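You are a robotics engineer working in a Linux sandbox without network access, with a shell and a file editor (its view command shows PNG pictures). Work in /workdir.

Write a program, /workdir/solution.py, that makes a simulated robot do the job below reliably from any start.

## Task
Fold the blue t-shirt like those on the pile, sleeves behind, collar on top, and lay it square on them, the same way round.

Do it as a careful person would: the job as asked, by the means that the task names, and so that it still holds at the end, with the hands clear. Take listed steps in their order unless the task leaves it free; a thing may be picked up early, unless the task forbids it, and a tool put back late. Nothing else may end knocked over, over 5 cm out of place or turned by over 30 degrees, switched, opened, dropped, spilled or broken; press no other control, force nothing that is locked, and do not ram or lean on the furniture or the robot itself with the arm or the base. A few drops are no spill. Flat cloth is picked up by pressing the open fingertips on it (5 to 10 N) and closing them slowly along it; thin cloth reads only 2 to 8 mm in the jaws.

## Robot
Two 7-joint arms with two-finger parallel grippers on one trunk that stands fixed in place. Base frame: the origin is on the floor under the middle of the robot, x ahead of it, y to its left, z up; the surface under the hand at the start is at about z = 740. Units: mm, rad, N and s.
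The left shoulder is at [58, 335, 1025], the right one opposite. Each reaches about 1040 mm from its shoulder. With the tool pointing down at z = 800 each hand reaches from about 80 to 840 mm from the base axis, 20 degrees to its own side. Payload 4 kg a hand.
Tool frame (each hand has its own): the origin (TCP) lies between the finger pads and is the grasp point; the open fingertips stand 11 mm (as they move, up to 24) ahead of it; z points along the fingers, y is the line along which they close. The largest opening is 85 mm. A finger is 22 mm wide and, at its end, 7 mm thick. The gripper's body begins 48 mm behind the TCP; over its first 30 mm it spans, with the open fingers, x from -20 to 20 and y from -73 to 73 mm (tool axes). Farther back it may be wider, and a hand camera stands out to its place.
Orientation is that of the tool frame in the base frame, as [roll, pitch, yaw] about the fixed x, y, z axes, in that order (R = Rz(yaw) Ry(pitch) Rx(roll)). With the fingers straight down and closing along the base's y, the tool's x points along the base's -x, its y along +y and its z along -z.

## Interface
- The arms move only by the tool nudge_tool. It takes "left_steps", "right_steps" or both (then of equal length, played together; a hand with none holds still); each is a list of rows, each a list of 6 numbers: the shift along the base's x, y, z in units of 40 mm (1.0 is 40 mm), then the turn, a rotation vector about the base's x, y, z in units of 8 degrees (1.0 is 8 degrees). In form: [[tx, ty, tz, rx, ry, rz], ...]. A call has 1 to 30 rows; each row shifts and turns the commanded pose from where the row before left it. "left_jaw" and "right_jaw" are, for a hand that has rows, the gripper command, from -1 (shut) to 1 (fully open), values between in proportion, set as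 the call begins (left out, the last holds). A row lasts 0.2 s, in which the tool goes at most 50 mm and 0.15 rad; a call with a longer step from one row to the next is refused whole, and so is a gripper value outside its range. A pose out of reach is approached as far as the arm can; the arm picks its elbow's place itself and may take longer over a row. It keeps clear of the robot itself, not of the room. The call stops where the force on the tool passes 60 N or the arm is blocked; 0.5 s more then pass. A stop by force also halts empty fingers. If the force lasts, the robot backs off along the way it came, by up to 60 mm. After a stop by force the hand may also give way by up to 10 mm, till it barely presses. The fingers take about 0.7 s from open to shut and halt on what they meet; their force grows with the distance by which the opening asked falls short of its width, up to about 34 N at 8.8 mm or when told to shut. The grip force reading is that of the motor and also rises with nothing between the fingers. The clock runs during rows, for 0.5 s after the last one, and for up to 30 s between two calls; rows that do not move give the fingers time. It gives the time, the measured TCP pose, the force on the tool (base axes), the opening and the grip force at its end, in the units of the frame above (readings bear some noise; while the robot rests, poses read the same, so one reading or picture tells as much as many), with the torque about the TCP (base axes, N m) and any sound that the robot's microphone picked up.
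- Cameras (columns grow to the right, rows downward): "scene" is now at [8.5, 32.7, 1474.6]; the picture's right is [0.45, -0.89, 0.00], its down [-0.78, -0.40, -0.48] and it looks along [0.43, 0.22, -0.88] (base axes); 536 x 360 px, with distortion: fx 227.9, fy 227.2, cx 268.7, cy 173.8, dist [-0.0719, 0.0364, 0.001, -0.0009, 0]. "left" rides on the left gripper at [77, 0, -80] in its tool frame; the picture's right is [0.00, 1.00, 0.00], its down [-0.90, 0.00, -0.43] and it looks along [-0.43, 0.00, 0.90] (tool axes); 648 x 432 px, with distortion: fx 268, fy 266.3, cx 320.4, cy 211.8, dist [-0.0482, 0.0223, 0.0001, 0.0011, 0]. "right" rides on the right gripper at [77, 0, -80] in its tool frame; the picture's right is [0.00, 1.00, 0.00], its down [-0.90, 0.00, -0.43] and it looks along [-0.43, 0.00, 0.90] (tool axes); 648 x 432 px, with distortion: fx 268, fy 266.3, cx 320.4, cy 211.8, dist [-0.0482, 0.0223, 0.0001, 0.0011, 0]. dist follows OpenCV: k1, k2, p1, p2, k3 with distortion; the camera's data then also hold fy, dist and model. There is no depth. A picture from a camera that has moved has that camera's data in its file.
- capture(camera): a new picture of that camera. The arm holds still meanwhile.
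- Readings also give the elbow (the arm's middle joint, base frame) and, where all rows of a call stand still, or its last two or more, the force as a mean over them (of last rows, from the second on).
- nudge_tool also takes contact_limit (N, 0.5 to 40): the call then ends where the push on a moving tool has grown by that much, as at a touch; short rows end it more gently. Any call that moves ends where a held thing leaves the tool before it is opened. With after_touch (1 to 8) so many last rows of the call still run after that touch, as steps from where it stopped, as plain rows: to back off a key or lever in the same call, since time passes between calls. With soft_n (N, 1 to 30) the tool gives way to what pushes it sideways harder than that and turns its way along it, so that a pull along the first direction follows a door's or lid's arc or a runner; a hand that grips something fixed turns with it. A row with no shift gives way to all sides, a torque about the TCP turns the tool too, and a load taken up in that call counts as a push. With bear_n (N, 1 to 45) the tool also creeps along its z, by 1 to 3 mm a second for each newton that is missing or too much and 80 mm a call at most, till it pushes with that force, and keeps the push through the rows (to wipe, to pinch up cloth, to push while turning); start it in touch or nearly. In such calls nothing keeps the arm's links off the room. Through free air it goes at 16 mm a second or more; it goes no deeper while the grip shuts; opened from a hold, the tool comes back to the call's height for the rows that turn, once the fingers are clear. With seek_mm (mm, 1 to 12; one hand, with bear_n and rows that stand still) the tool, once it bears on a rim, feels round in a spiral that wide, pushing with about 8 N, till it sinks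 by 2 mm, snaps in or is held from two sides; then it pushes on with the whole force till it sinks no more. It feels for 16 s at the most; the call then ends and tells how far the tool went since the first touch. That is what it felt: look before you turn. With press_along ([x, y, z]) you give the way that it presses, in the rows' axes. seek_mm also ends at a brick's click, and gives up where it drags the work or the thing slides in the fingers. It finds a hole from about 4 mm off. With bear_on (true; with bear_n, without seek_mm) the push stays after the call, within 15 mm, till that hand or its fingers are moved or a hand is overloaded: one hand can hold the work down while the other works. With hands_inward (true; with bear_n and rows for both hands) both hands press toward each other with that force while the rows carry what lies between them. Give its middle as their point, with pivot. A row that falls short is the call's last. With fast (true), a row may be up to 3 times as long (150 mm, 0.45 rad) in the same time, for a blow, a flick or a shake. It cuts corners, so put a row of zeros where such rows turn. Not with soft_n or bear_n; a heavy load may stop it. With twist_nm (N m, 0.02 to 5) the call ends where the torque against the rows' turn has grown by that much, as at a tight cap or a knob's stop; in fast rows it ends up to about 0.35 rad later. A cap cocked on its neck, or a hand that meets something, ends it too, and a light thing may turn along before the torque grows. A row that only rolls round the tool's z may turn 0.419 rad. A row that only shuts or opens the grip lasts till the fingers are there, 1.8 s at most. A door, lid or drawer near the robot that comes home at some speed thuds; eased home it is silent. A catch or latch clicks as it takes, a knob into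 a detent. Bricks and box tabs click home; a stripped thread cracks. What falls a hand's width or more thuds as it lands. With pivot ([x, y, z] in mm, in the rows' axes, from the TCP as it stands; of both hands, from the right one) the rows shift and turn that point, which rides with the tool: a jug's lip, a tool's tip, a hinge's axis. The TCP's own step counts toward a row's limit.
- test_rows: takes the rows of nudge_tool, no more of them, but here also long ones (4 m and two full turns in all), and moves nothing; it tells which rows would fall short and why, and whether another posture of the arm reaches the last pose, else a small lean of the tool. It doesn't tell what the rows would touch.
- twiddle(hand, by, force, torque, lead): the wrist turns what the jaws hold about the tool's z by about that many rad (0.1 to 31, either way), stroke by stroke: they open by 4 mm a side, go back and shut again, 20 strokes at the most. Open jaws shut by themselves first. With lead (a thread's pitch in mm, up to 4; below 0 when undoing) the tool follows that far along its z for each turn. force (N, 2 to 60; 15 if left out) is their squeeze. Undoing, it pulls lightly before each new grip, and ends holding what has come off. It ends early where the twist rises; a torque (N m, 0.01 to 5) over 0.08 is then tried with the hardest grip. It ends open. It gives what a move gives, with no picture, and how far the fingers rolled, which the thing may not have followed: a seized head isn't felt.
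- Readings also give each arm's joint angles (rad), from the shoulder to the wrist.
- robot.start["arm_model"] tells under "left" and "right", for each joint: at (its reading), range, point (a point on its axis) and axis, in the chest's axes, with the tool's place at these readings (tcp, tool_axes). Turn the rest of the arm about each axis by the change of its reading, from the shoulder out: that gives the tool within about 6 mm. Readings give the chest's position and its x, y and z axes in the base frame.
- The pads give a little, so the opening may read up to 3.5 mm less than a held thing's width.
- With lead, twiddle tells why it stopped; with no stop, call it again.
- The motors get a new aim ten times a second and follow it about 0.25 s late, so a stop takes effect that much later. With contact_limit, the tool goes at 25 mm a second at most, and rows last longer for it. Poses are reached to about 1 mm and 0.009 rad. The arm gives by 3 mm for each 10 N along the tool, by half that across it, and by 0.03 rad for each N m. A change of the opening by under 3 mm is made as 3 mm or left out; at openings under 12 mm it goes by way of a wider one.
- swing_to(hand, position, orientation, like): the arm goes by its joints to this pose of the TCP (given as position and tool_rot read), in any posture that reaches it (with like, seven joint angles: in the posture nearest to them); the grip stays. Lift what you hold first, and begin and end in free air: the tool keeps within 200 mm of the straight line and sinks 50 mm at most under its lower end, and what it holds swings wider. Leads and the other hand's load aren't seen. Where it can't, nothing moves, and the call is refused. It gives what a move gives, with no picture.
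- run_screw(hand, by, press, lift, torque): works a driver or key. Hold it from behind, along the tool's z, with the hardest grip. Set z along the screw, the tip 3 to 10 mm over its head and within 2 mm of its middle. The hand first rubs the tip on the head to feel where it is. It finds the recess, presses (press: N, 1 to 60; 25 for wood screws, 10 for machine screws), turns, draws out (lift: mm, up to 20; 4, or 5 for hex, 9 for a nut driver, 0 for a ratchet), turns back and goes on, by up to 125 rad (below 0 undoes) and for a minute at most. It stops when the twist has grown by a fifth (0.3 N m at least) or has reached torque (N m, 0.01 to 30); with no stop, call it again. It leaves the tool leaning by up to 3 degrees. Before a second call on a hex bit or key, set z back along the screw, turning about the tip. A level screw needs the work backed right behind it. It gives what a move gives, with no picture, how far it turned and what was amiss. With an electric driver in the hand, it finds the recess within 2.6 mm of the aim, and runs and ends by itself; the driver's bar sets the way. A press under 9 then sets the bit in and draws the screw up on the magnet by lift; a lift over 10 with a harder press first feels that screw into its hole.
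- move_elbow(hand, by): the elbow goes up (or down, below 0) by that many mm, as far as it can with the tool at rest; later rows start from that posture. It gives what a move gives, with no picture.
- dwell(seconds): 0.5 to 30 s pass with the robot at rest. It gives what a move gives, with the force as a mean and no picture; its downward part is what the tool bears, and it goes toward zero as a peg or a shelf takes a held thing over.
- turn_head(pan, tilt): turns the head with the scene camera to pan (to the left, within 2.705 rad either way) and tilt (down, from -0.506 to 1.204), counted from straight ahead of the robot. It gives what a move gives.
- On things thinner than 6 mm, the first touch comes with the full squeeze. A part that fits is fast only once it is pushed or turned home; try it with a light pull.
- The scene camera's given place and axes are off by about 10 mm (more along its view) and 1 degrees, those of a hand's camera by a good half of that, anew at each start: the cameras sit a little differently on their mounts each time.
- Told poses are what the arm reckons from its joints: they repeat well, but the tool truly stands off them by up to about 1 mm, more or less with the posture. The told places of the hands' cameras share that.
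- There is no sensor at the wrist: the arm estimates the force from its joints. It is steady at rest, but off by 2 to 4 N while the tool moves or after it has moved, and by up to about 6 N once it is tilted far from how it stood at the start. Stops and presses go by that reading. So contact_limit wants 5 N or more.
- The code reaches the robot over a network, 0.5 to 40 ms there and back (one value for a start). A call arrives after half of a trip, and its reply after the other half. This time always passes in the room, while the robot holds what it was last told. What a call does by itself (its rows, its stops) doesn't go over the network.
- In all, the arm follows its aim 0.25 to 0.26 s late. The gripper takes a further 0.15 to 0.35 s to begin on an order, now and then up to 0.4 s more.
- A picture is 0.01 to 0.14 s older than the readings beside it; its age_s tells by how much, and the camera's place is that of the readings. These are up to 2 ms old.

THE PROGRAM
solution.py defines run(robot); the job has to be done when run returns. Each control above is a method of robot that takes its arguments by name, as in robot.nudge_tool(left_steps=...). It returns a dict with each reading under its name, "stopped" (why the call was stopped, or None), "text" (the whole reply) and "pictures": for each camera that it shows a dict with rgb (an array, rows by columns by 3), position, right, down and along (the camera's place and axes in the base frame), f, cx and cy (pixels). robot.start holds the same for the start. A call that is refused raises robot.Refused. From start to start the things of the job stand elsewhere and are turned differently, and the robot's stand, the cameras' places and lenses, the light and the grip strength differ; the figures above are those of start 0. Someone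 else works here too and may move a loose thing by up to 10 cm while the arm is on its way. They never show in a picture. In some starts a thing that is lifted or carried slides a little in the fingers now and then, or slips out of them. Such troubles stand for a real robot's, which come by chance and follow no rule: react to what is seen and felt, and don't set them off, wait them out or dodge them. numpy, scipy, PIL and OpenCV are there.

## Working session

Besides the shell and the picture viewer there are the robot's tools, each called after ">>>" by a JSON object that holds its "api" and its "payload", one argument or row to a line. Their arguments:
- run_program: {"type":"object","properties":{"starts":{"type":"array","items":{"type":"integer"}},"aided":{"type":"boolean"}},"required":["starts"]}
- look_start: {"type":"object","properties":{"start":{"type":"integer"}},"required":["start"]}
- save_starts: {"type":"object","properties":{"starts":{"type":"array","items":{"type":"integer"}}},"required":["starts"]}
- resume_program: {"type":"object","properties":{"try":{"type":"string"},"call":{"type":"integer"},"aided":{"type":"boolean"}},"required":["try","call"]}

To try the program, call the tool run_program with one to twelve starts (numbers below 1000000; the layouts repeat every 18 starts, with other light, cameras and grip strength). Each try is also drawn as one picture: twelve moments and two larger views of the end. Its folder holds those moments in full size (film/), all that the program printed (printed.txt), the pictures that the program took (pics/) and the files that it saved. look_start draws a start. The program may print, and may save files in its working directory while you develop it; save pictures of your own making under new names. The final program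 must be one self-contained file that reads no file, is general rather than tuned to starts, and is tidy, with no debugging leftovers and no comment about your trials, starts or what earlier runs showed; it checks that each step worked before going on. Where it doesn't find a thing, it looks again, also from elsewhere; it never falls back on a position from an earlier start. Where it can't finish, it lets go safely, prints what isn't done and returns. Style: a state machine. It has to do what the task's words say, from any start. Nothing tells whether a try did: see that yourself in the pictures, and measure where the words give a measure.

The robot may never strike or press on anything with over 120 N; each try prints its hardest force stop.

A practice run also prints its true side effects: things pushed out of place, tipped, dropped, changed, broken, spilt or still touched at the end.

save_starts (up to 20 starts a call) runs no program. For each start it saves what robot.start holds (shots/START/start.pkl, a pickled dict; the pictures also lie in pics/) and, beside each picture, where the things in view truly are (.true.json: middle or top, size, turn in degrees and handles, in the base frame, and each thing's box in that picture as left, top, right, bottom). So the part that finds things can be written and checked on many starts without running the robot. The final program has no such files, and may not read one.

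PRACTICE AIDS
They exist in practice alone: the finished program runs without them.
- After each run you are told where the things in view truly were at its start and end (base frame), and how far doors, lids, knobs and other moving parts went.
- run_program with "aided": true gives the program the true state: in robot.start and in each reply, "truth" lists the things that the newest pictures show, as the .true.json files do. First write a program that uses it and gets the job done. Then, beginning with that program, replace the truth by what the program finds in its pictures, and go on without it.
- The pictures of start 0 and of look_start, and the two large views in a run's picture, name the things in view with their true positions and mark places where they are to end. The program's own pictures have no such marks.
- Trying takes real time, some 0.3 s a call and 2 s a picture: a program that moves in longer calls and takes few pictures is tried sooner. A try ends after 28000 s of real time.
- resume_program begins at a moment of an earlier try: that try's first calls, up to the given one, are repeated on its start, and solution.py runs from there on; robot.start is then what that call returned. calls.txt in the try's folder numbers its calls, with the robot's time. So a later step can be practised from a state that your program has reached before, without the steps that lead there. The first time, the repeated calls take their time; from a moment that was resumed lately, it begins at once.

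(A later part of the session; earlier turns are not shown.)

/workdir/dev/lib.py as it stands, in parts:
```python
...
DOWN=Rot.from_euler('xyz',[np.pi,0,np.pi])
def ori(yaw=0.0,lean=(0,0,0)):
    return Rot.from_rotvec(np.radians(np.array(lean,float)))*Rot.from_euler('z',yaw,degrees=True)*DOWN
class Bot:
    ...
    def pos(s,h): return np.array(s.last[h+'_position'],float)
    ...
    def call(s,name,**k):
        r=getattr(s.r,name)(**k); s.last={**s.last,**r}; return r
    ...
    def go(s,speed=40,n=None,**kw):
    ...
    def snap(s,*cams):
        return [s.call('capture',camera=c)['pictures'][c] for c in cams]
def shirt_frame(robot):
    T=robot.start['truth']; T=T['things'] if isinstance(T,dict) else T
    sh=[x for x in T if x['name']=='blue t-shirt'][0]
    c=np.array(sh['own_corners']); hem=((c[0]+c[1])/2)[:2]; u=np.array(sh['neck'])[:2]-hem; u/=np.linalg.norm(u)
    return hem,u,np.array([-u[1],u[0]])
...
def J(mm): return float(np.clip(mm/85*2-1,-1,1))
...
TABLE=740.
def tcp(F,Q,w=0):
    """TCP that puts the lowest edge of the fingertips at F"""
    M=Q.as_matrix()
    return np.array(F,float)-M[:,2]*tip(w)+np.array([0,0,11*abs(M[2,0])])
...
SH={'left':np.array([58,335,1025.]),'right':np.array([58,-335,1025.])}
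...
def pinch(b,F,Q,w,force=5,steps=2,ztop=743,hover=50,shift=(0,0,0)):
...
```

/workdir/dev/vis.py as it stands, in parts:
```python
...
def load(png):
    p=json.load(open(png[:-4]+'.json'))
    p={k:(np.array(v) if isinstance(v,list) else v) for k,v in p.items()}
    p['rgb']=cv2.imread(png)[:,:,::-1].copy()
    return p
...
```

View /workdir/runs/010_start11/film.png

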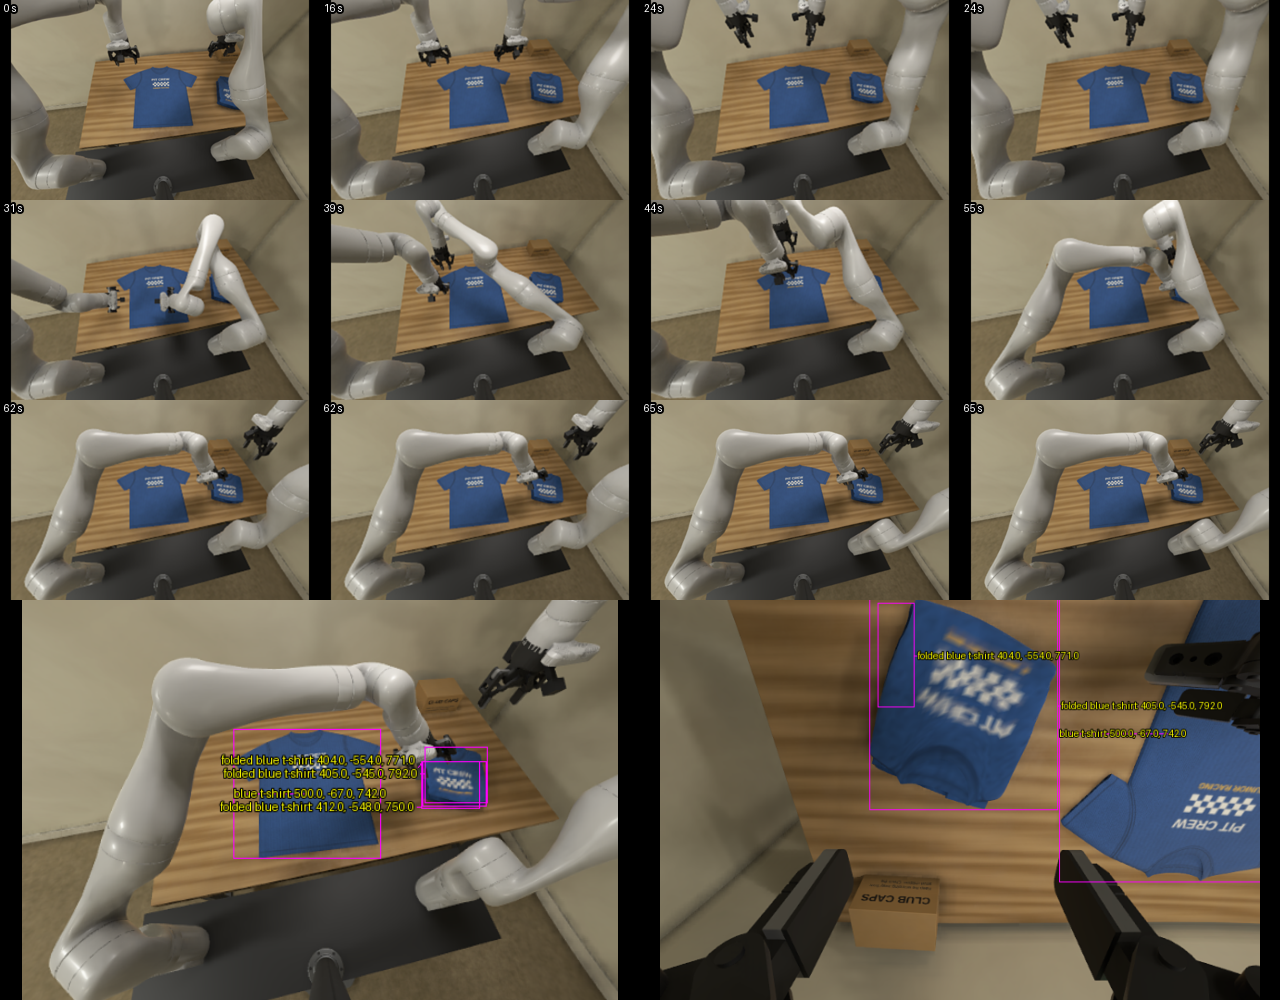

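```bash
cd /workdir/dev; cat > kin.py <<'EOF'
import numpy as np,pickle,re,glob
from scipy.spatial.transform import Rotation as Rot
M=pickle.load(open('/workdir/shots/0/start.pkl','rb'))['arm_model']
CH=np.array([0,0,1024.7])
def rot(a,t):
    K=np.array([[0,-a[2],a[1]],[a[2],0,-a[0]],[-a[1],a[0],0]]); return np.eye(3)+np.sin(t)*K+(1-np.cos(t))*K@K
def fk(h,q):
    m=M[h]; R=np.eye(3); t=np.zeros(3); pts=[]; ax=[]
    for i in range(7):
        p=R@m['point'][i]+t; a=R@m['axis'][i]; a/=np.linalg.norm(a); pts.append(p+CH); ax.append(a)
        D=rot(a,q[i]-m['at'][i]); R=D@R; t=D@(t-p)+p
    return np.array(pts),np.array(ax),R@m['tcp']+t+CH,R@np.array(m['tool_axes']).T
def segs(h,q):
    p,a,t,R=fk(h,q)
    return {'upper':(p[1],p[3]),'fore':(p[3],p[5]),'wrist':(p[5],p[6]),'grip':(p[6],t-48*R[:,2]),'fing':(t-48*R[:,2],t+20*R[:,2]),'cam':(t+R@[77,-35,-90],t+R@[77,35,-90])}
def sd(A,B):
    s=np.linspace(0,1,25)[:,None]; a=A[0]+s*(A[1]-A[0]); b=B[0]+s*(B[1]-B[0])
    return np.linalg.norm(a[:,None]-b[None],axis=2).min()
def gaps(ql,qr):
    L=segs('left',ql); R=segs('right',qr)
    return sorted((round(sd(L[a],R[b])),a,b) for a in L for b in R)
if __name__=='__main__':
    for f in sorted(glob.glob('/workdir/runs/010*/printed.txt')):
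        flag=''
        for l in open(f):
            if 'other arm' in l: flag='MEET'
            elif l.startswith('            q'):
                ql,qr=[eval(x) for x in re.findall(r'\[.*?\]',l)]
                g=gaps(ql,qr)
                if flag or g[0][0]<150: print(f[14:25],tag,flag,g[:3])
                flag=''
            if ' t=' in l: tag=l[:10]
EOF
python3 kin.py
```

```text
010_start1/ over pile  MEET [(69, 'cam', 'upper'), (116, 'wrist', 'fore'), (130, 'wrist', 'upper')]
010_start1/ flap       MEET [(63, 'cam', 'upper'), (111, 'wrist', 'fore'), (127, 'wrist', 'upper')]
010_start1/ laid       MEET [(84, 'fore', 'upper'), (84, 'wrist', 'upper'), (149, 'fore', 'fore')]
010_start1/ away        [(86, 'cam', 'upper'), (120, 'fore', 'fore'), (120, 'wrist', 'fore')]
010_start11 over pile  MEET [(78, 'cam', 'upper'), (126, 'wrist', 'fore'), (134, 'wrist', 'upper')]
010_start11 flap       MEET [(63, 'cam', 'upper'), (112, 'wrist', 'fore'), (118, 'wrist', 'upper')]
010_start11 laid        [(116, 'fore', 'upper'), (118, 'wrist', 'upper'), (131, 'fore', 'fore')]
010_start11 away       MEET [(102, 'fore', 'fore'), (102, 'wrist', 'fore'), (106, 'fore', 'upper')]
010_start16 flap        [(142, 'wrist', 'fore'), (154, 'grip', 'fore'), (157, 'cam', 'upper')]
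010_start16 laid       MEET [(84, 'cam', 'upper'), (115, 'fore', 'fore'), (115, 'wrist', 'fore')]
010_start2/ over pile   [(137, 'wrist', 'fore'), (141, 'grip', 'fore'), (153, 'cam', 'upper')]
010_start2/ flap       MEET [(117, 'wrist', 'fore'), (122, 'grip', 'fore'), (124, 'cam', 'upper')]
010_start2/ laid       MEET [(137, 'wrist', 'fore'), (149, 'grip', 'fore'), (152, 'cam', 'upper')]
010_start2/ away       MEET [(113, 'wrist', 'fore'), (124, 'fore', 'fore'), (127, 'wrist', 'upper')]
010_start5/ over pile   [(146, 'wrist', 'fore'), (153, 'cam', 'upper'), (153, 'grip', 'fore')]
010_start5/ flap        [(142, 'cam', 'upper'), (153, 'wrist', 'fore'), (170, 'grip', 'fore')]
010_start5/ laid       MEET [(129, 'fore', 'fore'), (129, 'wrist', 'fore'), (144, 'fore', 'upper')]
010_start5/ away       MEET [(111, 'cam', 'upper'), (112, 'wrist', 'fore'), (124, 'wrist', 'upper')]
010_start9/ over pile   [(121, 'wrist', 'fore'), (125, 'cam', 'upper'), (127, 'grip', 'fore')]
010_start9/ flap       MEET [(112, 'cam', 'upper'), (113, 'wrist', 'fore'), (120, 'grip', 'fore')]
010_start9/ laid       MEET [(127, 'wrist', 'fore'), (131, 'cam', 'upper'), (145, 'grip', 'fore')]
010_start9/ away        [(118, 'wrist', 'fore'), (125, 'fore', 'fore'), (133, 'cam', 'upper')]
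```

```bash
cd /workdir/dev; cat >> kin.py <<'EOF'
def ik(h,q,P,R,it=8):
    q=np.array(q,float)
    for _ in range(it):
        p,a,t,Rc=fk(h,q)
        e=np.r_[(P-t)/300,Rot.from_matrix(R@Rc.T).as_rotvec()]
        if np.abs(e).max()<1e-3: break
        Jm=np.vstack([np.cross(a,t-p).T/300,a.T])
        dq=Jm.T@np.linalg.solve(Jm@Jm.T+1e-3*np.eye(6),e); q+=dq*min(1,0.3/np.abs(dq).max())
    return q,np.abs(e).max()
def follow(h,q,P,R,n=None):
    _,_,t,Rc=fk(h,q); rv=Rot.from_matrix(R@Rc.T).as_rotvec(); out=[]
    n=n or max(1,int(np.linalg.norm(P-t)/30),int(np.linalg.norm(rv)/0.1))
    for s in np.arange(1,n+1)/n:
        q,e=ik(h,q,t+s*(P-t),Rot.from_rotvec(s*rv).as_matrix()@Rc); out.append((q,e))
    return out
def swivel(h,q):
    p=fk(h,q)[0]; S,E,W=p[1],p[3],p[5]; d=(W-S)/np.linalg.norm(W-S); up=np.array([0,0,1.])-d*d[2]; up/=np.linalg.norm(up)
    side=np.cross(up,d)*(1 if h=='left' else -1)
    return np.degrees(np.arctan2((E-S)@side,(E-S)@up))
EOF
python3 - <<'EOF'
from kin import *
for f in ['/workdir/runs/010_start9/printed.txt','/workdir/runs/010_start11/printed.txt']:
    prev=None
    for l in open(f):
        if ' t=' in l: tag=l[:10]
        if l.startswith('            q'):
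            Q=dict(zip(('left','right'),[eval(x) for x in re.findall(r'\[.*?\]',l)]))
            s=tag
            for h in Q:
                if prev:
                    _,_,t,R=fk(h,Q[h]); q=follow(h,prev[h],t,R)[-1][0]; s+=' | %s real %4.0f minnorm %4.0f'%(h,swivel(h,Q[h]),swivel(h,q))
                else: s+=' | %s real %4.0f'%(h,swivel(h,Q[h]))
            print(s); prev=Q
for i in range(18):
    s=pickle.load(open(f'/workdir/shots/{i}/start.pkl','rb')); print(i,[(round(swivel(h,s[h+'_joint angles'])),np.round(s[h+'_joint angles'],1).tolist(),np.round(s[h+'_position']).tolist()) for h in ('left','right')])
EOF
```

```text
pinch      | left real    8 | right real   14
up         | left real   13 minnorm   13 | right real   15 minnorm   14
laid       | left real   12 minnorm   10 | right real   63 minnorm  -43
away       | left real   15 minnorm   12 | right real   71 minnorm   62
pinch      | left real    9 minnorm    4 | right real   80 minnorm   88
up         | left real   11 minnorm   12 | right real   34 minnorm   76
over pile  | left real   16 minnorm   16 | right real   -2 minnorm   31
flap       | left real   17 minnorm   17 | right real   -7 minnorm   -2
laid       | left real   17 minnorm   17 | right real   -8 minnorm   -8
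away       | left real   17 minnorm   19 | right real   -8 minnorm   -8
pinch      | left real   11 | right real   19
up         | left real   15 minnorm   16 | right real   25 minnorm   23
laid       | left real    9 minnorm    7 | right real   73 minnorm    3
away       | left real   11 minnorm    9 | right real   73 minnorm   73
pinch      | left real   12 minnorm    7 | right real   79 minnorm   88
up         | left real   15 minnorm   16 | right real   -1 minnorm   74
over pile  | left real   29 minnorm   29 | right real  -21 minnorm   -7
flap       | left real   30 minnorm   30 | right real  -28 minnorm  -22
laid       | left real   33 minnorm   34 | right real  -30 minnorm  -31
away       | left real   32 minnorm   31 | right real  -29 minnorm  -29
0 [(30, [-0.5, 0.5, -1.0, 1.5, 0.4, 1.4, 2.6], [483.0, 249.0, 1041.0]), (40, [-0.6, 0.6, -1.2, 1.6, 0.6, 1.4, 2.4], [481.0, -252.0, 1000.0])]
1 [(17, [0.3, 0.6, -0.4, 1.0, 0.2, 1.6, 2.5], [539.0, 68.0, 1068.0]), (-31, [0.6, 0.5, 1.1, 1.4, -0.4, 1.5, -2.6], [510.0, -380.0, 1077.0])]
2 [(33, [-0.7, 0.5, -1.2, 1.5, 0.4, 1.4, 2.6], [459.0, 292.0, 1058.0]), (24, [-0.1, 0.6, -0.7, 1.4, 0.4, 1.3, 2.5], [520.0, -158.0, 974.0])]
3 [(31, [-0.4, 0.6, -0.9, 1.4, 0.5, 1.3, 2.7], [556.0, 291.0, 979.0]), (25, [-0.0, 0.6, -0.7, 1.3, 0.4, 1.4, 2.5], [523.0, -146.0, 1010.0])]
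4 [(28, [-0.3, 0.5, -0.9, 1.5, 0.4, 1.3, 2.5], [495.0, 224.0, 1003.0]), (20, [0.0, 0.6, -0.6, 1.4, 0.3, 1.3, 2.5], [522.0, -150.0, 982.0])]
5 [(23, [-0.1, 0.5, -0.7, 1.4, 0.3, 1.3, 2.5], [514.0, 177.0, 1001.0]), (33, [-0.5, 0.6, -1.1, 1.6, 0.5, 1.3, 2.5], [488.0, -240.0, 991.0])]
6 [(20, [0.1, 0.6, -0.5, 1.2, 0.3, 1.4, 2.5], [532.0, 113.0, 1011.0]), (39, [-0.5, 0.6, -1.2, 1.6, 0.6, 1.4, 2.4], [482.0, -250.0, 1010.0])]
7 [(27, [-0.4, 0.6, -0.8, 1.5, 0.4, 1.2, 2.6], [516.0, 256.0, 974.0]), (34, [-0.5, 0.6, -1.1, 1.6, 0.5, 1.3, 2.5], [487.0, -240.0, 989.0])]
8 [(23, [-0.2, 0.5, -0.7, 1.4, 0.3, 1.3, 2.6], [506.0, 199.0, 1017.0]), (35, [-0.4, 0.6, -1.1, 1.4, 0.5, 1.5, 2.5], [496.0, -222.0, 1042.0])]
9 [(11, [0.1, 0.3, -0.5, 1.5, 0.2, 1.4, 2.6], [434.0, 153.0, 1053.0]), (25, [-0.1, 0.6, -0.7, 1.4, 0.4, 1.3, 2.5], [516.0, -171.0, 1005.0])]
10 [(-37, [0.7, 0.6, 1.1, 1.5, -0.6, 1.4, -2.6], [530.0, 328.0, 988.0]), (21, [0.1, 0.6, -0.6, 1.2, 0.3, 1.4, 2.5], [530.0, -115.0, 1018.0])]
11 [(21, [0.1, 0.6, -0.6, 1.2, 0.3, 1.4, 2.5], [532.0, 114.0, 1010.0]), (-44, [0.4, 0.7, 1.1, 1.4, -0.7, 1.4, -2.4], [566.0, -420.0, 974.0])]
12 [(-23, [0.5, 0.5, 0.8, 1.6, -0.4, 1.3, -2.7], [514.0, 360.0, 991.0]), (22, [-0.0, 0.5, -0.7, 1.3, 0.3, 1.4, 2.5], [518.0, -163.0, 1022.0])]
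13 [(-33, [0.4, 0.6, 1.0, 1.4, -0.5, 1.4, -2.6], [552.0, 397.0, 1001.0]), (19, [0.2, 0.6, -0.5, 1.2, 0.3, 1.4, 2.5], [537.0, -82.0, 996.0])]
14 [(21, [-0.1, 0.5, -0.7, 1.4, 0.3, 1.4, 2.6], [510.0, 186.0, 1030.0]), (36, [-0.4, 0.6, -1.1, 1.4, 0.5, 1.5, 2.5], [498.0, -219.0, 1058.0])]
15 [(-36, [0.4, 0.5, 1.2, 1.4, -0.5, 1.5, -2.4], [510.0, 438.0, 1039.0]), (4, [0.6, 0.3, -0.2, 1.5, 0.1, 1.3, 2.4], [373.0, -48.0, 1040.0])]
16 [(51, [-0.9, 0.6, -1.6, 1.6, 0.6, 1.6, 2.4], [435.0, 326.0, 1057.0]), (22, [0.1, 0.6, -0.6, 1.3, 0.3, 1.3, 2.5], [529.0, -126.0, 998.0])]
17 [(-36, [0.6, 0.6, 1.2, 1.7, -0.5, 1.3, -2.4], [488.0, 397.0, 984.0]), (24, [-0.0, 0.6, -0.7, 1.3, 0.4, 1.4, 2.5], [523.0, -147.0, 1025.0])]
```

```bash
cd /workdir/dev; cat > ex1.py <<'EOF'
import numpy as np,json,itertools
from lib import *
def Rz(d): return Rot.from_euler('z',d,degrees=True)
def Rx(d): return Rot.from_euler('x',d,degrees=True)
def Ry(d): return Rot.from_euler('y',d,degrees=True)
UP,FO=421.,314.5
def arm(h,F,R,sw):
    z=R[:,2]; W=F-333.5*z; S=SH[h]; d=np.linalg.norm(W-S); n=(W-S)/d
    dd=np.clip(d,120,734); along=(UP**2-FO**2+dd*dd)/2/dd; r=np.sqrt(max(UP**2-along**2,0))
    up=np.array([0,0,1.])-n*n[2]; up/=np.linalg.norm(up); side=np.cross(up,n)*(1 if h=='left' else -1)
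    E=S+along*n+r*(np.cos(np.radians(sw))*up+np.sin(np.radians(sw))*side)
    q6=np.arccos(np.clip((W-E)@z/np.linalg.norm(W-E),-1,1))
    s=np.linspace(0,1,9)[:,None]
    pts=np.vstack([S+s*(E-S),E+s*(W-E),W+s*(F-90*z-W)])
    cam=F+R@[77,0,-114]
    return dict(d=d,q6=q6,pts=pts,cam=cam,E=E)
def margin(L,R):
    g=np.linalg.norm(L['pts'][:,None]-R['pts'][None],axis=2).min()-115
    c=min(np.linalg.norm(R['pts']-L['cam'],axis=1).min(),np.linalg.norm(L['pts']-R['cam'],axis=1).min())-90
    m={'gap':g,'cam':c}
    for k,A in (('L',L),('R',R)):
        m['far'+k]=(728-A['d'])*2; m['near'+k]=A['d']-244; m['q6'+k]=(2.04-A['q6'])*200
    k=min(m,key=m.get); return m[k],k
piles=[]
for i in range(18):
    t=json.load(open(f'../shots/{i}/pics/000_scene.true.json'))['things']
    p=max([x for x in t if x['name'].startswith('folded')],key=lambda x:x['centre'][2]); piles.append((p['centre'][0],p['centre'][1],p['yaw']+90))
if __name__=='__main__':
  for pl,pr,swl,swr in [(0,0,20,10),(-10,0,20,10),(0,0,20,30),(0,0,20,-10),(-15,-15,20,10)]:
    print('pitch',pl,pr,'sw',swl,swr)
    for i in (16,13,1,2,17,8,5,11):
        x,y,a=piles[i]; s='%2d'%i
        for c,H,rs in ((70,383,range(-70,61,10)),(-90,212,range(-70,61,10)),(22,92,range(-10,61,10)),(94,22,(30,40,50,60))):
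            best=[]
            Ls={t:arm('left',np.r_[x,y,802+H]+Rz(a).apply([-100,c,0]),(Rz(a)*Rx(-t)*Ry(pl)*DOWN).as_matrix(),swl) for t in range(20,91,10)}
            Rs={t:arm('right',np.r_[x,y,802+H]+Rz(a).apply([83,c,0]),(Rz(a)*Rx(-t)*Ry(pr)*Rz(180)*DOWN).as_matrix(),swr) for t in rs}
            for tl in Ls:
                for t in Rs: best.append((*margin(Ls[tl],Rs[t]),tl,t))
            b=max(best); s+=' | %4.0f %-5s %3d %3d'%b
        print(s)
EOF
python3 ex1.py
```

```text
pitch 0 0 sw 20 10
16 |  102 q6R    90 -50 |  105 cam    90   0 |  114 gap    90 -10 |   89 gap    90  30
13 |   80 q6R    90 -50 |  122 q6R    90 -30 |  114 gap    90 -10 |   89 gap    90  30
 1 |   36 cam    90  10 |   89 gap    90  30 |  110 cam    90 -10 |   89 gap    90  30
 2 |   50 q6R    90 -60 |  114 gap    90 -10 |  114 gap    90 -10 |   89 gap    90  30
17 |   41 q6R    90  40 |  102 gap    90  10 |  114 gap    90 -10 |   78 gap    70  30
 8 |   81 q6R    90  40 |   52 farL   90  60 |  114 gap    90 -10 |   89 gap    90  30
 5 |   23 q6R    90 -70 |  -33 farL   90  60 |   68 farL   80  50 |   83 gap    80  30
11 |   22 q6R    90 -40 |   46 farL   90  60 |  114 gap    90 -10 |   89 gap    90  30
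pitch -10 0 sw 20 10
16 |  102 q6R    90 -50 |   81 cam    90  20 |  126 gap    90 -10 |  103 gap    90  30
13 |   80 q6R    90 -50 |  100 cam    90 -20 |  126 gap    90 -10 |  103 gap    90  30
 1 |   22 cam    90 -20 |   69 gap    90  20 |   97 cam    90  40 |  103 gap    90  30
 2 |   50 q6R    90 -60 |  118 cam    90   0 |  126 gap    90 -10 |  103 gap    90  30
17 |   35 cam    90  40 |  114 gap    90  10 |  125 q6L    90 -10 |   93 gap    70  30
 8 |   51 gap    90  40 |   39 farL   90  60 |  126 gap    90 -10 |  103 gap    90  30
 5 |   23 q6R    90 -70 |   56 farL   90  60 |  126 gap    90 -10 |  103 gap    90  30
11 |   22 q6R    90 -40 |  107 cam    90  20 |  126 gap    90 -10 |  103 gap    90  30
pitch 0 0 sw 20 30
16 |  140 gap    90 -70 |  105 cam    90   0 |  114 gap    90 -10 |   89 gap    90  30
13 |  117 q6R    90 -70 |  127 cam    90 -40 |  114 gap    90 -10 |   89 gap    90  30
 1 |   30 q6R    90 -20 |   83 cam    90  10 |  110 cam    90 -10 |   89 gap    90  30
 2 |   81 q6R    90 -70 |  110 q6R    90 -10 |  114 gap    90 -10 |   89 gap    90  30
17 |   13 q6R    90  30 |  102 gap    90  10 |  114 gap    90 -10 |   80 gap    80  30
 8 |   47 q6R    90  40 |   52 farL   90  60 |  114 gap    90 -10 |   89 gap    90  30
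 5 |   44 q6R    90 -70 |  -33 farL   90  60 |   68 farL   80  40 |   83 gap    80  30
11 |   47 q6R    90 -70 |   46 farL   90  50 |  114 gap    90 -10 |   89 gap    90  30
pitch 0 0 sw 20 -10
16 |   67 q6R    90 -40 |  103 cam    90 -30 |  114 gap    90 -10 |   89 gap    90  30
13 |   49 q6R    90 -40 |  115 q6R    90 -20 |  114 gap    90 -10 |   89 gap    90  30
 1 |   22 cam    90  10 |   93 cam    90  20 |  110 cam    90 -10 |   89 gap    90  30
 2 |   23 q6R    90 -40 |  108 q6R    90 -10 |  114 gap    90 -10 |   89 gap    90  30
17 |   64 cam    90  60 |  102 gap    90  10 |  114 gap    90 -10 |   69 gap    60  30
 8 |   83 gap    90  40 |   52 farL   90  60 |  114 gap    90 -10 |   89 gap    90  30
 5 |   -2 q6R    90 -60 |  -33 farL   90  60 |   68 farL   80  60 |   83 gap    80  30
11 |   24 q6R    90  40 |   46 farL   90  60 |  114 gap    90 -10 |   89 gap    90  30
pitch -15 -15 sw 20 10
16 |  133 gap    80 -70 |   69 cam    90  30 |  111 gap    90 -10 |   88 gap    90  30
13 |  130 gap    80 -60 |   92 cam    90  20 |  111 gap    90 -10 |   88 gap    90  30
 1 |   41 q6R    80 -70 |   48 gap    90  50 |   91 cam    90  20 |   88 gap    90  30
 2 |  119 q6R    90 -40 |  120 cam    90 -30 |  111 gap    90 -10 |   88 gap    90  30
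17 |   73 cam    90  20 |  102 gap    90   0 |  111 gap    90 -10 |   75 gap    70  30
 8 |   71 gap    90  40 |   21 farL   90  60 |  111 gap    90 -10 |   88 gap    90  30
 5 |   96 q6R    90 -40 |   93 farL   90  20 |  111 gap    90 -10 |   88 gap    90  30
11 |  102 q6R    90 -10 |  109 cam    90 -10 |  111 gap    90 -10 |   88 gap    90  30
```

```bash
cd /workdir/dev; cat > sim.py <<'EOF'
"""Kinematic stand-in for the robot: min-norm IK, reports the tightest margins."""
import numpy as np,json,pickle
from scipy.spatial.transform import Rotation as Rot
import kin
SIDES=('left','right')
RANGE=np.array(kin.M['left']['range'])
class Refused(Exception): pass
class Fake:
    Refused=Refused
    def __init__(s,k,verbose=False):
        s.st=pickle.load(open(f'/workdir/shots/{k}/start.pkl','rb')); s.q={h:np.array(s.st[h+'_joint angles']) for h in SIDES}
        T=json.load(open(f'/workdir/shots/{k}/pics/000_scene.true.json'))['things']
        s.truth=T; s.w={h:85 for h in SIDES}; s.t=0; s.worst={}; s.tag=''; s.start=s.read()
    def read(s):
        o={'time_s':s.t,'stopped':None,'text':'','truth':s.truth,'pictures':{'scene':None,'left':None,'right':None},'arm_model':kin.M}
        for h in SIDES:
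            p,a,t,R=kin.fk(h,s.q[h])
            o.update({h+'_position':t.round(1).tolist(),h+'_tool_rot':Rot.from_matrix(R).as_euler('xyz').tolist(),h+'_contact_force':[0,0,0],h+'_width':s.w[h],h+'_grip_force':0,h+'_joint angles':s.q[h].round(2).tolist(),h+'_elbow':p[3].tolist()})
        return o
    def note(s,k,v):
        if v<s.worst.get(k,1e9): s.worst[k]=v
    def check(s):
        for h in SIDES:
            m=np.minimum(s.q[h]-RANGE[:,0],RANGE[:,1]-s.q[h]); m[3]=min(m[3],s.q[h][3]-0.15)
            for i in range(7): s.note(f'{h[0]}{i+1}',m[i]*200)
        for g,a,b in kin.gaps(s.q['left'],s.q['right'])[:8]:
            s.note('gap',g-(115 if not {'cam','fing'}&{a,b} else 90 if not {a,b}<={'cam','fing'} else 50))
    def report(s):
        w=sorted((round(v),k) for k,v in s.worst.items())[:2]; s.worst={}; return w
    def nudge_tool(s,**k):
        cur={h:kin.fk(h,s.q[h])[2:] for h in SIDES}
        n=max(len(k.get(h+'_steps',[])) for h in SIDES)
        for i in range(n):
            for h in SIDES:
                if h+'_steps' in k:
                    r=np.array(k[h+'_steps'][i],float); P,R=cur[h]; P=P+r[:3]*40; R=Rot.from_rotvec(np.radians(r[3:]*8)).as_matrix()@R; cur[h]=(P,R)
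                    s.q[h],e=kin.ik(h,s.q[h],P,R)
                    if e>5e-3: s.note(h[0]+'reach',-e*300)
            if i%2==0 or i==n-1: s.check()
            s.t+=.2
        for h in SIDES:
            if h+'_jaw' in k: s.w[h]=max(4,(k[h+'_jaw']+1)*42.5)
        return s.read()
    def swing_to(s,hand,position,orientation,like):
        s.q[hand]=kin.ik(hand,like,np.array(position,float),Rot.from_euler('xyz',orientation).as_matrix(),40)[0]; return s.read()
    def capture(s,camera): return s.read()
    def turn_head(s,**k): return s.read()
    def dwell(s,**k): return s.read()
EOF
cat > z.py <<'EOF'
GOOD={'left':[-0.15,0.55,-0.6,1.45,0.3,1.3,2.6],'right':[-0.1,0.58,-0.55,1.45,0.3,1.3,2.6]}
def Rz(d): return Rot.from_euler('z',d,degrees=True)
def Rx(d): return Rot.from_euler('x',d,degrees=True)
def Ry(d): return Rot.from_euler('y',d,degrees=True)
def at(o,ang,a,c,z): return np.r_[o[0],o[1],0]+Rz(ang).apply([a,c,z])
def tr(b,tag):
    b.snap('scene')
    t=[x for x in b.last['truth'] if x['name']=='blue t-shirt']
    if t:
        t=t[0]; k=np.array(t['corners'])
        print('  TRUTH',tag,'sides',np.round(np.linalg.norm(k-np.roll(k,-1,0),axis=1)),str({k:v for k,v in t.items() if k!='name'}).replace('.0','').replace(', ',',')); return t
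def ready(b):
    for h,y in (('left',230),('right',-230)):
        if np.abs(np.array(b.last[h+'_joint angles'])-GOOD[h]).max()>0.7:
            b.call('swing_to',hand=h,position=[500,y,1000],orientation=[np.pi,0,np.pi],like=GOOD[h])
def way(b,pts,speed,tag,**k):
    b.way({h:[p[h] for p in pts] for h in pts[0]},speed=speed,**k); short(b,tag)
def cross_fold(b,hem,yaw,o2,yaw2,a_mid=240,c=145,lean=0,air=0,w=50,tilt=25):
    S={'left':1,'right':-1}
    def pose(o,ang,a,cc,z,tilt=0):
        out={}
        for h in SIDES:
            q=Rz(ang)*Ry(-tilt)*ori(90*S[h],(-S[h]*lean,0,0)); out[h]=(tcp(at(o,ang,a,S[h]*cc,TABLE+air+z),q),q)
        return out
    p=pose(hem,yaw,a_mid,c,160); b.go(**p,speed=48)
    if air: way(b,[pose(hem,yaw,a_mid,c,0)],40,'pinch')
    else: pinch(b,{h:at(hem,yaw,a_mid,S[h]*c,0) for h in SIDES},{h:p[h][1] for h in SIDES},w)
    c+=3
    way(b,[pose(hem,yaw,a_mid,c,60),pose(hem,yaw,a_mid,c,270),pose(o2,yaw2,250,c,270,tilt)],28,'up')
    if not air: tr(b,'up')
    way(b,[pose(o2,yaw2,235,c,230,tilt),pose(o2,yaw2,130,c,125,tilt),pose(o2,yaw2,45,c,35,tilt),pose(o2,yaw2,15,c,12,tilt)],22,'laid')
    b.call('nudge_tool',**{h+'_steps':[[0,0,0.004,0,0,0]] for h in SIDES},**{h+'_jaw':J(35) for h in SIDES}); short(b,'open')
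    way(b,[pose(o2,yaw2,0,c,45,tilt),pose(o2,yaw2,60,c+30,200,0)],40,'away')
def z_fold(b,o,yaw,pile,c0=108,a_near=24,a_far=205,air=0,w=50,pitch=18,end=94):
    A={'left':a_near,'right':a_far}; Q={'left':ori(0,(0,-pitch,0)),'right':ori(-180,(0,-pitch,0))}
    pc=pile['centre']; pa=pile['yaw']+90
    def pose(o,ang,da,c,z,tl=0,tr=0,off=0):
        out={}
        for h,t in (('left',tl),('right',tr)):
            F=at(o,ang,A[h]+da,c+off*np.sin(np.radians(t)),z); q=Rz(ang)*Rx(-t)*Q[h]
            out[h]=(F-q.apply([0,0,24]),q)
        return out
    b.go(right=(b.pos('right'),Rz(yaw-135)*DOWN),speed=48)
    p=pose(o,yaw,0,c0,900); b.go(**p,speed=48); short(b,'over')
    if air: way(b,[pose(o,yaw,0,c0,TABLE+air)],40,'pinch')
    else:
        pinch(b,{h:at(o,yaw,A[h],c0,0) for h in SIDES},{h:p[h][1] for h in SIDES},w,ztop=746); b.snap('left','right')
    A['left']-=2; A['right']+=2
    top=802+air
    way(b,[pose(o,yaw,0,c0-15,800+air),pose(o,yaw,0,c0-130,950,30,0),pose(o,yaw,0,c0-250,1105,65,0)],30,'up')
    if not air: b.snap('left','right'); tr(b,'up')
    P=lambda c,H,tl=80,tr=0,off=18:pose(pc,pa,-122,c,top+H,tl,tr,off)
    way(b,[P(80,303-air),P(-5,295-air)],28,'over pile')
    if not air: tr(b,'over')
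    way(b,[P(-88,212,80,10)],20,'flap')
    if not air: tr(b,'flap'); b.snap('right')
    way(b,[P(-86,192,80,10),P(-45,157,80,15),P(22,92,75,25,12),P(62,55,70,35,6),P(end-6,28,62,38,0),P(end,22,60,38,0)],20,'laid')
    if not air: tr(b,'laid'); b.snap('left','right')
    b.call('nudge_tool',**{h+'_steps':[[0,0,0.1,0,0,0]] for h in SIDES},**{h+'_jaw':J(30) for h in SIDES}); short(b,'open')
    way(b,[P(end+30,50,60,38,0),P(end+80,150,60,20,0)],35,'away')
    b.go(left=((420,100,1000),Rx(-20)*ori(0)),speed=48,left_jaw=1)
    b.go(left=((450,250,1050),ori(0)),right=((pc[0]+10,pc[1],1070),ori(-90)),speed=48,right_jaw=1); b.go(right=((pc[0]+20,pc[1],1070),ori(0)),speed=48); short(b,'look')
    b.snap('right'); tr(b,'end')
def layout(robot):
    hem,u,v=shirt_frame(robot); yaw=np.degrees(np.arctan2(u[1],u[0]))
    pile=max([x for x in robot.start['truth'] if x['name'].startswith('folded')],key=lambda x:x['centre'][2])
    return hem,yaw,pile
def packet(t,a_mid=240):
    c=np.array(t['own_corners'])[:,:2]
    v=c[0]-c[1]; v/=np.linalg.norm(v); u=np.array([v[1],-v[0]])
    o=np.array(t['neck'][:2])-(484-a_mid-8)*u
    return o,np.degrees(np.arctan2(u[1],u[0]))
EOF
cat > ks.py <<'EOF'
import sys,io,contextlib
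from sim import *
src=''.join(open('/workdir/dev/'+f).read() for f in sys.argv[1].split(','))
for k in (map(int,sys.argv[2].split(',')) if len(sys.argv)>2 else range(18)):
    ns={}; exec(src,ns); r=Fake(k); out=[]
    def short(b,tag):
        w=r.report()
        if w and w[0][0]<35: out.append(f'{tag}:{w[0][1]}={w[0][0]}')
    ns['short']=short
    with contextlib.redirect_stdout(io.StringIO()): ns['run'](r)
    print(k,' '.join(out),[round(kin.swivel(h,r.q[h])) for h in SIDES])
EOF
cat > e8.py <<'EOF'
def run(robot):
    b=Bot(robot); hem,yaw,pile=layout(robot); print(hem,yaw,pile)
    b.call('turn_head',pan=-0.2,tilt=1.05); ready(b)
    o2=np.array([390,max(70,pile['centre'][1]+425)]); yaw2=-22
    cross_fold(b,hem,yaw,o2,yaw2)
    z_fold(b,o2,yaw2,pile)
EOF
time python3 ks.py lib.py,z.py,e8.py
```

```text
0 laid:l4=22 open:l4=22 away:l4=17 look:r7=-62 [22, 2]
1 laid:l4=24 open:l4=24 away:l4=18 over pile:gap=24 flap:gap=31 laid:gap=32 look:r7=-117 [3, -8]
2 laid:l4=22 open:l4=22 away:l4=16 look:r7=-31 [41, 5]
3 laid:l4=23 open:l4=23 away:l4=17 laid:gap=3 open:gap=5 away:gap=8 look:r7=-72 [5, -3]
4 laid:l4=23 open:l4=23 away:l4=17 look:r7=-75 [25, -4]
5 laid:l4=23 open:l4=23 away:l4=18 look:r7=-50 [-22, 24]
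6 laid:l4=24 open:l4=24 away:l4=18 over pile:gap=-24 flap:l7=-38 laid:l7=-29 open:gap=-6 away:gap=-10 look:l7=-462 [55, -8]
7 laid:l4=23 open:l4=23 away:l4=17 over pile:gap=26 flap:gap=23 laid:gap=24 look:r7=-119 [8, -6]
8 laid:l4=23 open:l4=23 away:l4=17 over pile:gap=25 flap:l7=3 laid:l7=11 open:gap=24 away:gap=19 look:l7=-467 [53, 4]
9 laid:l4=24 open:l4=24 away:l4=18 look:r7=-50 [20, 2]
10 laid:l4=23 open:l4=23 away:l4=18 over pile:gap=33 flap:gap=32 laid:gap=32 look:r7=-57 [-6, -4]
11 laid:l4=24 open:l4=24 away:l4=18 look:r7=-133 [20, -3]
12 laid:l4=23 open:l4=23 away:l4=18 laid:gap=16 open:gap=18 away:gap=21 look:r7=-63 [10, -5]
13 laid:l4=19 open:l4=19 away:l4=13 look:r7=-8 [25, 0]
14 laid:l4=23 open:l4=23 away:l4=18 look:r7=-76 [18, 1]
15 laid:l4=23 open:l4=23 away:l4=17 over:gap=32 above:gap=32 near:gap=31 bear:gap=31 close:gap=31 shut:gap=31 up:gap=34 look:r7=-32 [27, -1]
16 laid:l4=18 open:l4=18 away:l4=13 over:r4=28 away:l4=28 look:r7=4 [26, 0]
17 laid:l4=21 open:l4=21 away:l4=16 laid:gap=-33 open:gap=-31 away:gap=-29 look:r7=-25 [-5, -1]
real	0m15.728s
user	0m15.515s
sys	0m0.171s
```

```bash
cd /workdir/dev; sed -i "s/; b.go(right=((pc\[0\]+20,pc\[1\],1070),ori(0)),speed=48); short(b,'look')/; short(b,'look')/; s/right=((pc\[0\]+10,pc\[1\],1070),ori(-90))/right=((pc[0],pc[1]-15,1070),ori(-90+pa))/" z.py
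cat > e8.py <<'EOF'
def run(robot):
    b=Bot(robot); hem,yaw,pile=layout(robot)
    b.call('turn_head',pan=-0.2,tilt=1.05); ready(b)
    o2=np.array([390,max(70,pile['centre'][1]+425)]); yaw2=-22
    cross_fold(b,hem,yaw,o2,yaw2)
    b.go(left=((520,380,1020),None),right=((450,-200,1050),None),speed=48); b.snap('right')
    o,yaw=packet(tr(b,'packet')); print(o2,o,yaw)
    z_fold(b,o,yaw,pile)
EOF
cat lib.py z.py e8.py > ../solution.py
```

```text
(no output)
```

>>> {"api": "run_program", "payload": {
  "starts": [0,2,9],
  "aided": true
}}

```text
start 0: the program ran to its end; ended at 72 s after 43 calls; force stops 0; side effects: none; picture: runs/011_start0/film.png
truly, at the start (base frame, mm): blue t-shirt middle [476.0, 49.0, 742.0], its own corners (two of the hem, then the upper outer ends) [[195.0, 197.0, 742.0], [242.0, -165.0, 743.0], [637.0, -207.0, 742.0], [567.0, 338.0, 743.0]], the middle of its top edge [698.0, 78.0, 742.0], 100% lying open; folded blue t-shirt middle [412.0, -420.0, 792.0], turned -88.0 degrees; folded blue t-shirt middle [419.0, -424.0, 771.0], turned -87.0 degrees; folded blue t-shirt middle [421.0, -419.0, 750.0], turned -90.0 degrees
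truly, at the end (base frame, mm): blue t-shirt middle [393.0, -414.0, 815.0], its own corners (two of the hem, then the upper outer ends) [[505.0, -372.0, 805.0], [481.0, -442.0, 804.0], [391.0, -386.0, 803.0], [437.0, -406.0, 803.0]], the middle of its top edge [521.0, -408.0, 806.0], 30% lying open; folded blue t-shirt middle [412.0, -420.0, 792.0], turned -88.0 degrees; folded blue t-shirt middle [419.0, -424.0, 771.0], turned -87.0 degrees; folded blue t-shirt middle [421.0, -419.0, 750.0], turned -90.0 degrees
.7 real=245 [445, 157, 768] Fz -1.5 w 50.1 g 0.4 | [612, 92, 770] Fz 0.8 w 50.4 g 0.1 
bear       t=41.6 real=253 [445, 157, 766] Fz 7.1 w 50.4 g 1.2 | [612, 91, 768] Fz 1.8 w 50.4 g 0.2 
close      t=43.5 real=270 [445, 157, 770] Fz 5.2 w 24.0 g 1.1 | [613, 92, 769] Fz 5.5 w 25.2 g 0.8 
shut       t=49.4 real=366 [445, 157, 770] Fz 6.4 w 7.5 g 7.6 | [613, 92, 770] Fz 6.5 w 6.3 g 24.6 
up         t=53.4 real=437 [358, -55, 1112] Fz -5.0 w 6.9 g 3.8 | [520, -143, 1123] Fz -0.9 w 6.0 g 24.4 
  TRUTH up sides [339.  39. 228. 256.] {'centre': [428,-120,989],'corners': [[305,-136,861],[567,-173,1073],[546,-143,1085],[333,-64,1105]],'top_z': 1120,'own_corners': [[537,-148,1043],[516,-140,840],[423,-150,757],[480,-69,983]],'lies_open': 0.11,'neck': [549,-164,1015]}
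over pile  t=56.8 real=492 [304, -388, 1100] Fz -4.9 w 6.9 g 3.7 | [490, -423, 1119] Fz -0.4 w 6.0 g 24.0 
  TRUTH over sides [251. 337.  40. 229.] {'centre': [393,-432,987],'corners': [[285,-408,1098],[285,-492,861],[544,-434,1069],[513,-412,1082]],'top_z': 1116,'own_corners': [[507,-421,1039],[481,-432,836],[392,-386,803],[424,-371,976]],'lies_open': 0.1,'neck': [523,-434,1012]}
flap       t=58.5 real=522 [306, -472, 1019] Fz -4.1 w 6.3 g 3.8 | [492, -497, 1036] Fz -1.0 w 6.0 g 24.0 
  TRUTH flap sides [ 97. 293. 209. 182.] {'centre': [395,-499,914],'corners': [[298,-463,806],[277,-529,874],[547,-514,988],[478,-434,808]],'top_z': 1034,'own_corners': [[509,-501,956],[481,-443,804],[391,-386,807],[427,-454,890]],'lies_open': 0.14,'neck': [525,-511,931]}
laid       t=62.7 real=579 [301, -310, 836] Fz -2.7 w 4.5 g 33.5 | [486, -310, 842] Fz -2.2 w 5.7 g 23.0 
  TRUTH laid sides [201. 218. 213. 227.] {'centre': [394,-414,816],'corners': [[287,-320,831],[284,-520,809],[502,-522,808],[514,-311,837]],'top_z': 843,'own_corners': [[508,-373,808],[481,-442,804],[391,-386,803],[437,-406,803]],'lies_open': 0.29,'neck': [522,-409,809]}
open       t=64.1 real=595 [300, -310, 839] Fz -3.5 w 30.3 g 0.2 | [486, -310, 846] Fz -1.9 w 30.0 g 0.1 
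away       t=65.8 real=606 [298, -230, 964] Fz -4.5 w 30.3 g 0.1 | [483, -236, 974] Fz -2.9 w 29.7 g 0.2 
look       t=71.7 real=611 [451, 250, 1050] Fz -4.0 w 85.2 g 0.0 | [412, -435, 1070] Fz -2.5 w 85.2 g 0.0 
  TRUTH end sides [208. 218. 215. 225.] {'centre': [393,-414,815],'corners': [[287,-314,824],[284,-521,807],[502,-521,808],[512,-307,825]],'top_z': 842,'own_corners': [[505,-372,805],[481,-442,804],[391,-386,803],[437,-406,803]],'lies_open': 0.3,'neck': [521,-408,806]}

start 2: the program ran to its end; ended at 70 s after 43 calls; force stops 0; side effects: none; picture: runs/011_start2/film.png
truly, at the start (base frame, mm): blue t-shirt middle [545.0, 147.0, 742.0], its own corners (two of the hem, then the upper outer ends) [[266.0, 299.0, 742.0], [307.0, -63.0, 743.0], [702.0, -111.0, 742.0], [640.0, 434.0, 743.0]], the middle of its top edge [768.0, 172.0, 742.0], 100% lying open; folded blue t-shirt middle [477.0, -385.0, 792.0], turned -98.0 degrees; folded blue t-shirt middle [478.0, -397.0, 771.0], turned -97.0 degrees; folded blue t-shirt middle [484.0, -394.0, 750.0], turned -100.0 degrees
truly, at the end (base frame, mm): blue t-shirt middle [448.0, -372.0, 818.0], its own corners (two of the hem, then the upper outer ends) [[557.0, -334.0, 803.0], [521.0, -374.0, 804.0], [448.0, -342.0, 803.0], [496.0, -387.0, 810.0]], the middle of its top edge [576.0, -399.0, 804.0], 28% lying open; folded blue t-shirt middle [477.0, -385.0, 792.0], turned -98.0 degrees; folded blue t-shirt middle [478.0, -397.0, 771.0], turned -97.0 degrees; folded blue t-shirt middle [484.0, -394.0, 750.0], turned -100.0 degrees
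       t=39.4 real=245 [454, 162, 769] Fz 1.8 w 50.0 g 0.2 | [623, 98, 770] Fz 1.0 w 50.0 g 0.1 
bear       t=40.3 real=252 [454, 162, 768] Fz 5.2 w 50.0 g 0.8 | [622, 98, 768] Fz 3.7 w 50.0 g 1.0 
close      t=42.6 real=270 [454, 161, 770] Fz 5.7 w 24.5 g 0.8 | [624, 98, 770] Fz 4.9 w 23.5 g 0.0 
shut       t=48.6 real=372 [454, 161, 771] Fz 6.1 w 6.5 g 23.6 | [623, 98, 771] Fz 4.8 w 6.8 g 10.6 
up         t=52.7 real=450 [369, -51, 1113] Fz -0.2 w 5.1 g 42.8 | [533, -137, 1125] Fz -1.1 w 6.5 g 8.5 
  TRUTH up sides [328.  61. 205. 238.] {'centre': [428,-112,985],'corners': [[318,-152,857],[570,-168,1066],[537,-118,1077],[343,-52,1071]],'top_z': 1119,'own_corners': [[524,-127,1060],[505,-125,818],[427,-147,750],[483,-83,972]],'lies_open': 0.1,'neck': [554,-157,1008]}
over pile  t=55.8 real=507 [376, -334, 1101] Fz 0.5 w 4.8 g 42.5 | [553, -402, 1119] Fz -1.6 w 6.5 g 8.7 
  TRUTH over sides [254. 309.  45. 236.] {'centre': [444,-392,982],'corners': [[354,-342,1096],[351,-453,868],[593,-426,1059],[581,-408,1098]],'top_z': 1113,'own_corners': [[542,-396,1054],[517,-405,812],[448,-342,803],[494,-368,964]],'lies_open': 0.1,'neck': [575,-417,1003]}
flap       t=57.6 real=545 [363, -418, 1017] Fz 1.4 w 4.8 g 42.6 | [543, -475, 1037] Fz 0.2 w 6.5 g 8.3 
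  TRUTH flap sides [261. 225. 173. 139.] {'centre': [435,-453,912],'corners': [[331,-475,920],[584,-500,978],[520,-372,804],[349,-401,804]],'top_z': 1031,'own_corners': [[531,-475,971],[520,-372,804],[448,-342,804],[482,-447,881]],'lies_open': 0.14,'neck': [566,-488,921]}
laid       t=61.4 real=584 [386, -257, 836] Fz 1.6 w 4.8 g 43.1 | [569, -289, 842] Fz 1.8 w 6.5 g 8.6 
  TRUTH laid sides [237. 167. 225. 198.] {'centre': [450,-372,819],'corners': [[343,-459,811],[580,-460,807],[587,-295,834],[364,-263,828]],'top_z': 867,'own_corners': [[558,-334,804],[521,-374,804],[448,-342,803],[498,-387,811]],'lies_open': 0.27,'neck': [580,-400,810]}
open       t=62.8 real=599 [385, -257, 840] Fz 1.8 w 29.9 g 0.1 | [569, -289, 846] Fz 0.2 w 30.3 g 0.0 
away       t=64.5 real=608 [397, -178, 964] Fz 1.1 w 29.9 g 0.0 | [579, -216, 973] Fz -0.2 w 30.3 g 0.0 
look       t=69.7 real=613 [450, 250, 1050] Fz 0.7 w 84.7 g 0.0 | [477, -399, 1070] Fz 0.1 w 85.3 g 0.1 
  TRUTH end sides [236. 177. 224. 200.] {'centre': [448,-372,818],'corners': [[343,-460,810],[579,-460,807],[580,-283,814],[357,-261,823]],'top_z': 866,'own_corners': [[557,-334,803],[521,-374,804],[448,-342,803],[496,-387,810]],'lies_open': 0.28,'neck': [576,-399,804]}

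start 9: the program ran to its end; ended at 65 s after 43 calls; force stops 0; side effects: none; picture: runs/011_start9/film.png
truly, at the start (base frame, mm): blue t-shirt middle [483.0, 36.0, 742.0], its own corners (two of the hem, then the upper outer ends) [[214.0, 205.0, 742.0], [233.0, -160.0, 743.0], [624.0, -232.0, 743.0], [596.0, 316.0, 743.0]], the middle of its top edge [707.0, 47.0, 742.0], 100% lying open; folded blue t-shirt middle [434.0, -402.0, 792.0], turned -100.0 degrees; folded blue t-shirt middle [435.0, -415.0, 771.0], turned -99.0 degrees; folded blue t-shirt middle [441.0, -412.0, 750.0], turned -101.0 degrees
truly, at the end (base frame, mm): blue t-shirt middle [415.0, -394.0, 814.0], its own corners (two of the hem, then the upper outer ends) [[527.0, -376.0, 805.0], [490.0, -420.0, 804.0], [410.0, -372.0, 803.0], [453.0, -441.0, 818.0]], the middle of its top edge [541.0, -416.0, 807.0], 30% lying open; folded blue t-shirt middle [434.0, -402.0, 792.0], turned -100.0 degrees; folded blue t-shirt middle [435.0, -415.0, 771.0], turned -99.0 degrees; folded blue t-shirt middle [441.0, -412.0, 750.0], turned -101.0 degrees
    t=35.7 real=233 [444, 156, 770] Fz 1.8 w 50.0 g 0.3 | [611, 90, 770] Fz -0.1 w 50.7 g 0.1 
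bear       t=36.6 real=239 [444, 156, 768] Fz 3.7 w 50.0 g 0.3 | [611, 90, 767] Fz 2.9 w 50.7 g 0.3 
close      t=38.5 real=256 [444, 156, 770] Fz 5.7 w 24.3 g 1.1 | [612, 91, 769] Fz 5.3 w 24.3 g 1.3 
shut       t=44.4 real=311 [444, 155, 770] Fz 3.9 w 7.6 g 8.0 | [612, 91, 770] Fz 7.2 w 8.0 g 7.8 
up         t=48.2 real=395 [355, -55, 1114] Fz -1.6 w 6.8 g 6.9 | [518, -145, 1122] Fz -1.7 w 7.2 g 6.5 
  TRUTH up sides [333.   0. 257. 259.] {'centre': [423,-122,988],'corners': [[303,-152,866],[566,-171,1069],[566,-171,1069],[335,-64,1107]],'top_z': 1119,'own_corners': [[525,-144,1040],[508,-129,838],[412,-163,758],[474,-107,958]],'lies_open': 0.1,'neck': [545,-163,1012]}
over pile  t=51.2 real=447 [335, -349, 1099] Fz -0.5 w 6.8 g 5.9 | [510, -421, 1120] Fz -0.4 w 7.2 g 6.5 
  TRUTH over sides [254. 327.   0. 258.] {'centre': [413,-413,986],'corners': [[316,-363,1097],[305,-469,866],[561,-438,1067],[561,-438,1067]],'top_z': 1117,'own_corners': [[517,-419,1038],[498,-421,835],[410,-371,804],[463,-396,954]],'lies_open': 0.1,'neck': [539,-436,1010]}
flap       t=52.9 real=476 [320, -430, 1019] Fz -0.6 w 6.8 g 6.2 | [496, -495, 1036] Fz 0.1 w 7.2 g 6.3 
  TRUTH flap sides [280. 214. 282. 144.] {'centre': [399,-476,913],'corners': [[286,-484,885],[546,-515,983],[490,-411,805],[308,-437,1019]],'top_z': 1032,'own_corners': [[502,-499,954],[492,-422,804],[410,-372,803],[445,-472,870]],'lies_open': 0.13,'neck': [524,-508,927]}
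laid       t=56.6 real=546 [348, -271, 835] Fz -0.6 w 6.5 g 5.8 | [530, -309, 842] Fz -1.6 w 7.2 g 6.4 
  TRUTH laid sides [218. 191. 230. 214.] {'centre': [416,-395,816],'corners': [[294,-484,797],[511,-506,808],[562,-323,832],[337,-277,830]],'top_z': 841,'own_corners': [[529,-377,806],[491,-420,804],[410,-372,803],[453,-440,819]],'lies_open': 0.29,'neck': [543,-414,808]}
open       t=57.9 real=560 [347, -271, 839] Fz -0.1 w 30.4 g 0.0 | [530, -309, 846] Fz -1.8 w 30.4 g 0.1 
away       t=59.6 real=569 [362, -193, 964] Fz -1.0 w 30.4 g 0.1 | [542, -236, 974] Fz 0.0 w 30.4 g 0.1 
look       t=64.6 real=574 [450, 250, 1050] Fz 0.3 w 85.1 g 0.1 | [434, -417, 1070] Fz -1.1 w 85.1 g 0.0 
  TRUTH end sides [219. 204. 222. 213.] {'centre': [415,-394,814],'corners': [[294,-484,795],[511,-507,809],[553,-307,815],[333,-276,819]],'top_z': 840,'own_corners': [[527,-376,805],[490,-420,804],[410,-372,803],[453,-441,818]],'lies_open': 0.3,'neck': [541,-416,807]}
```

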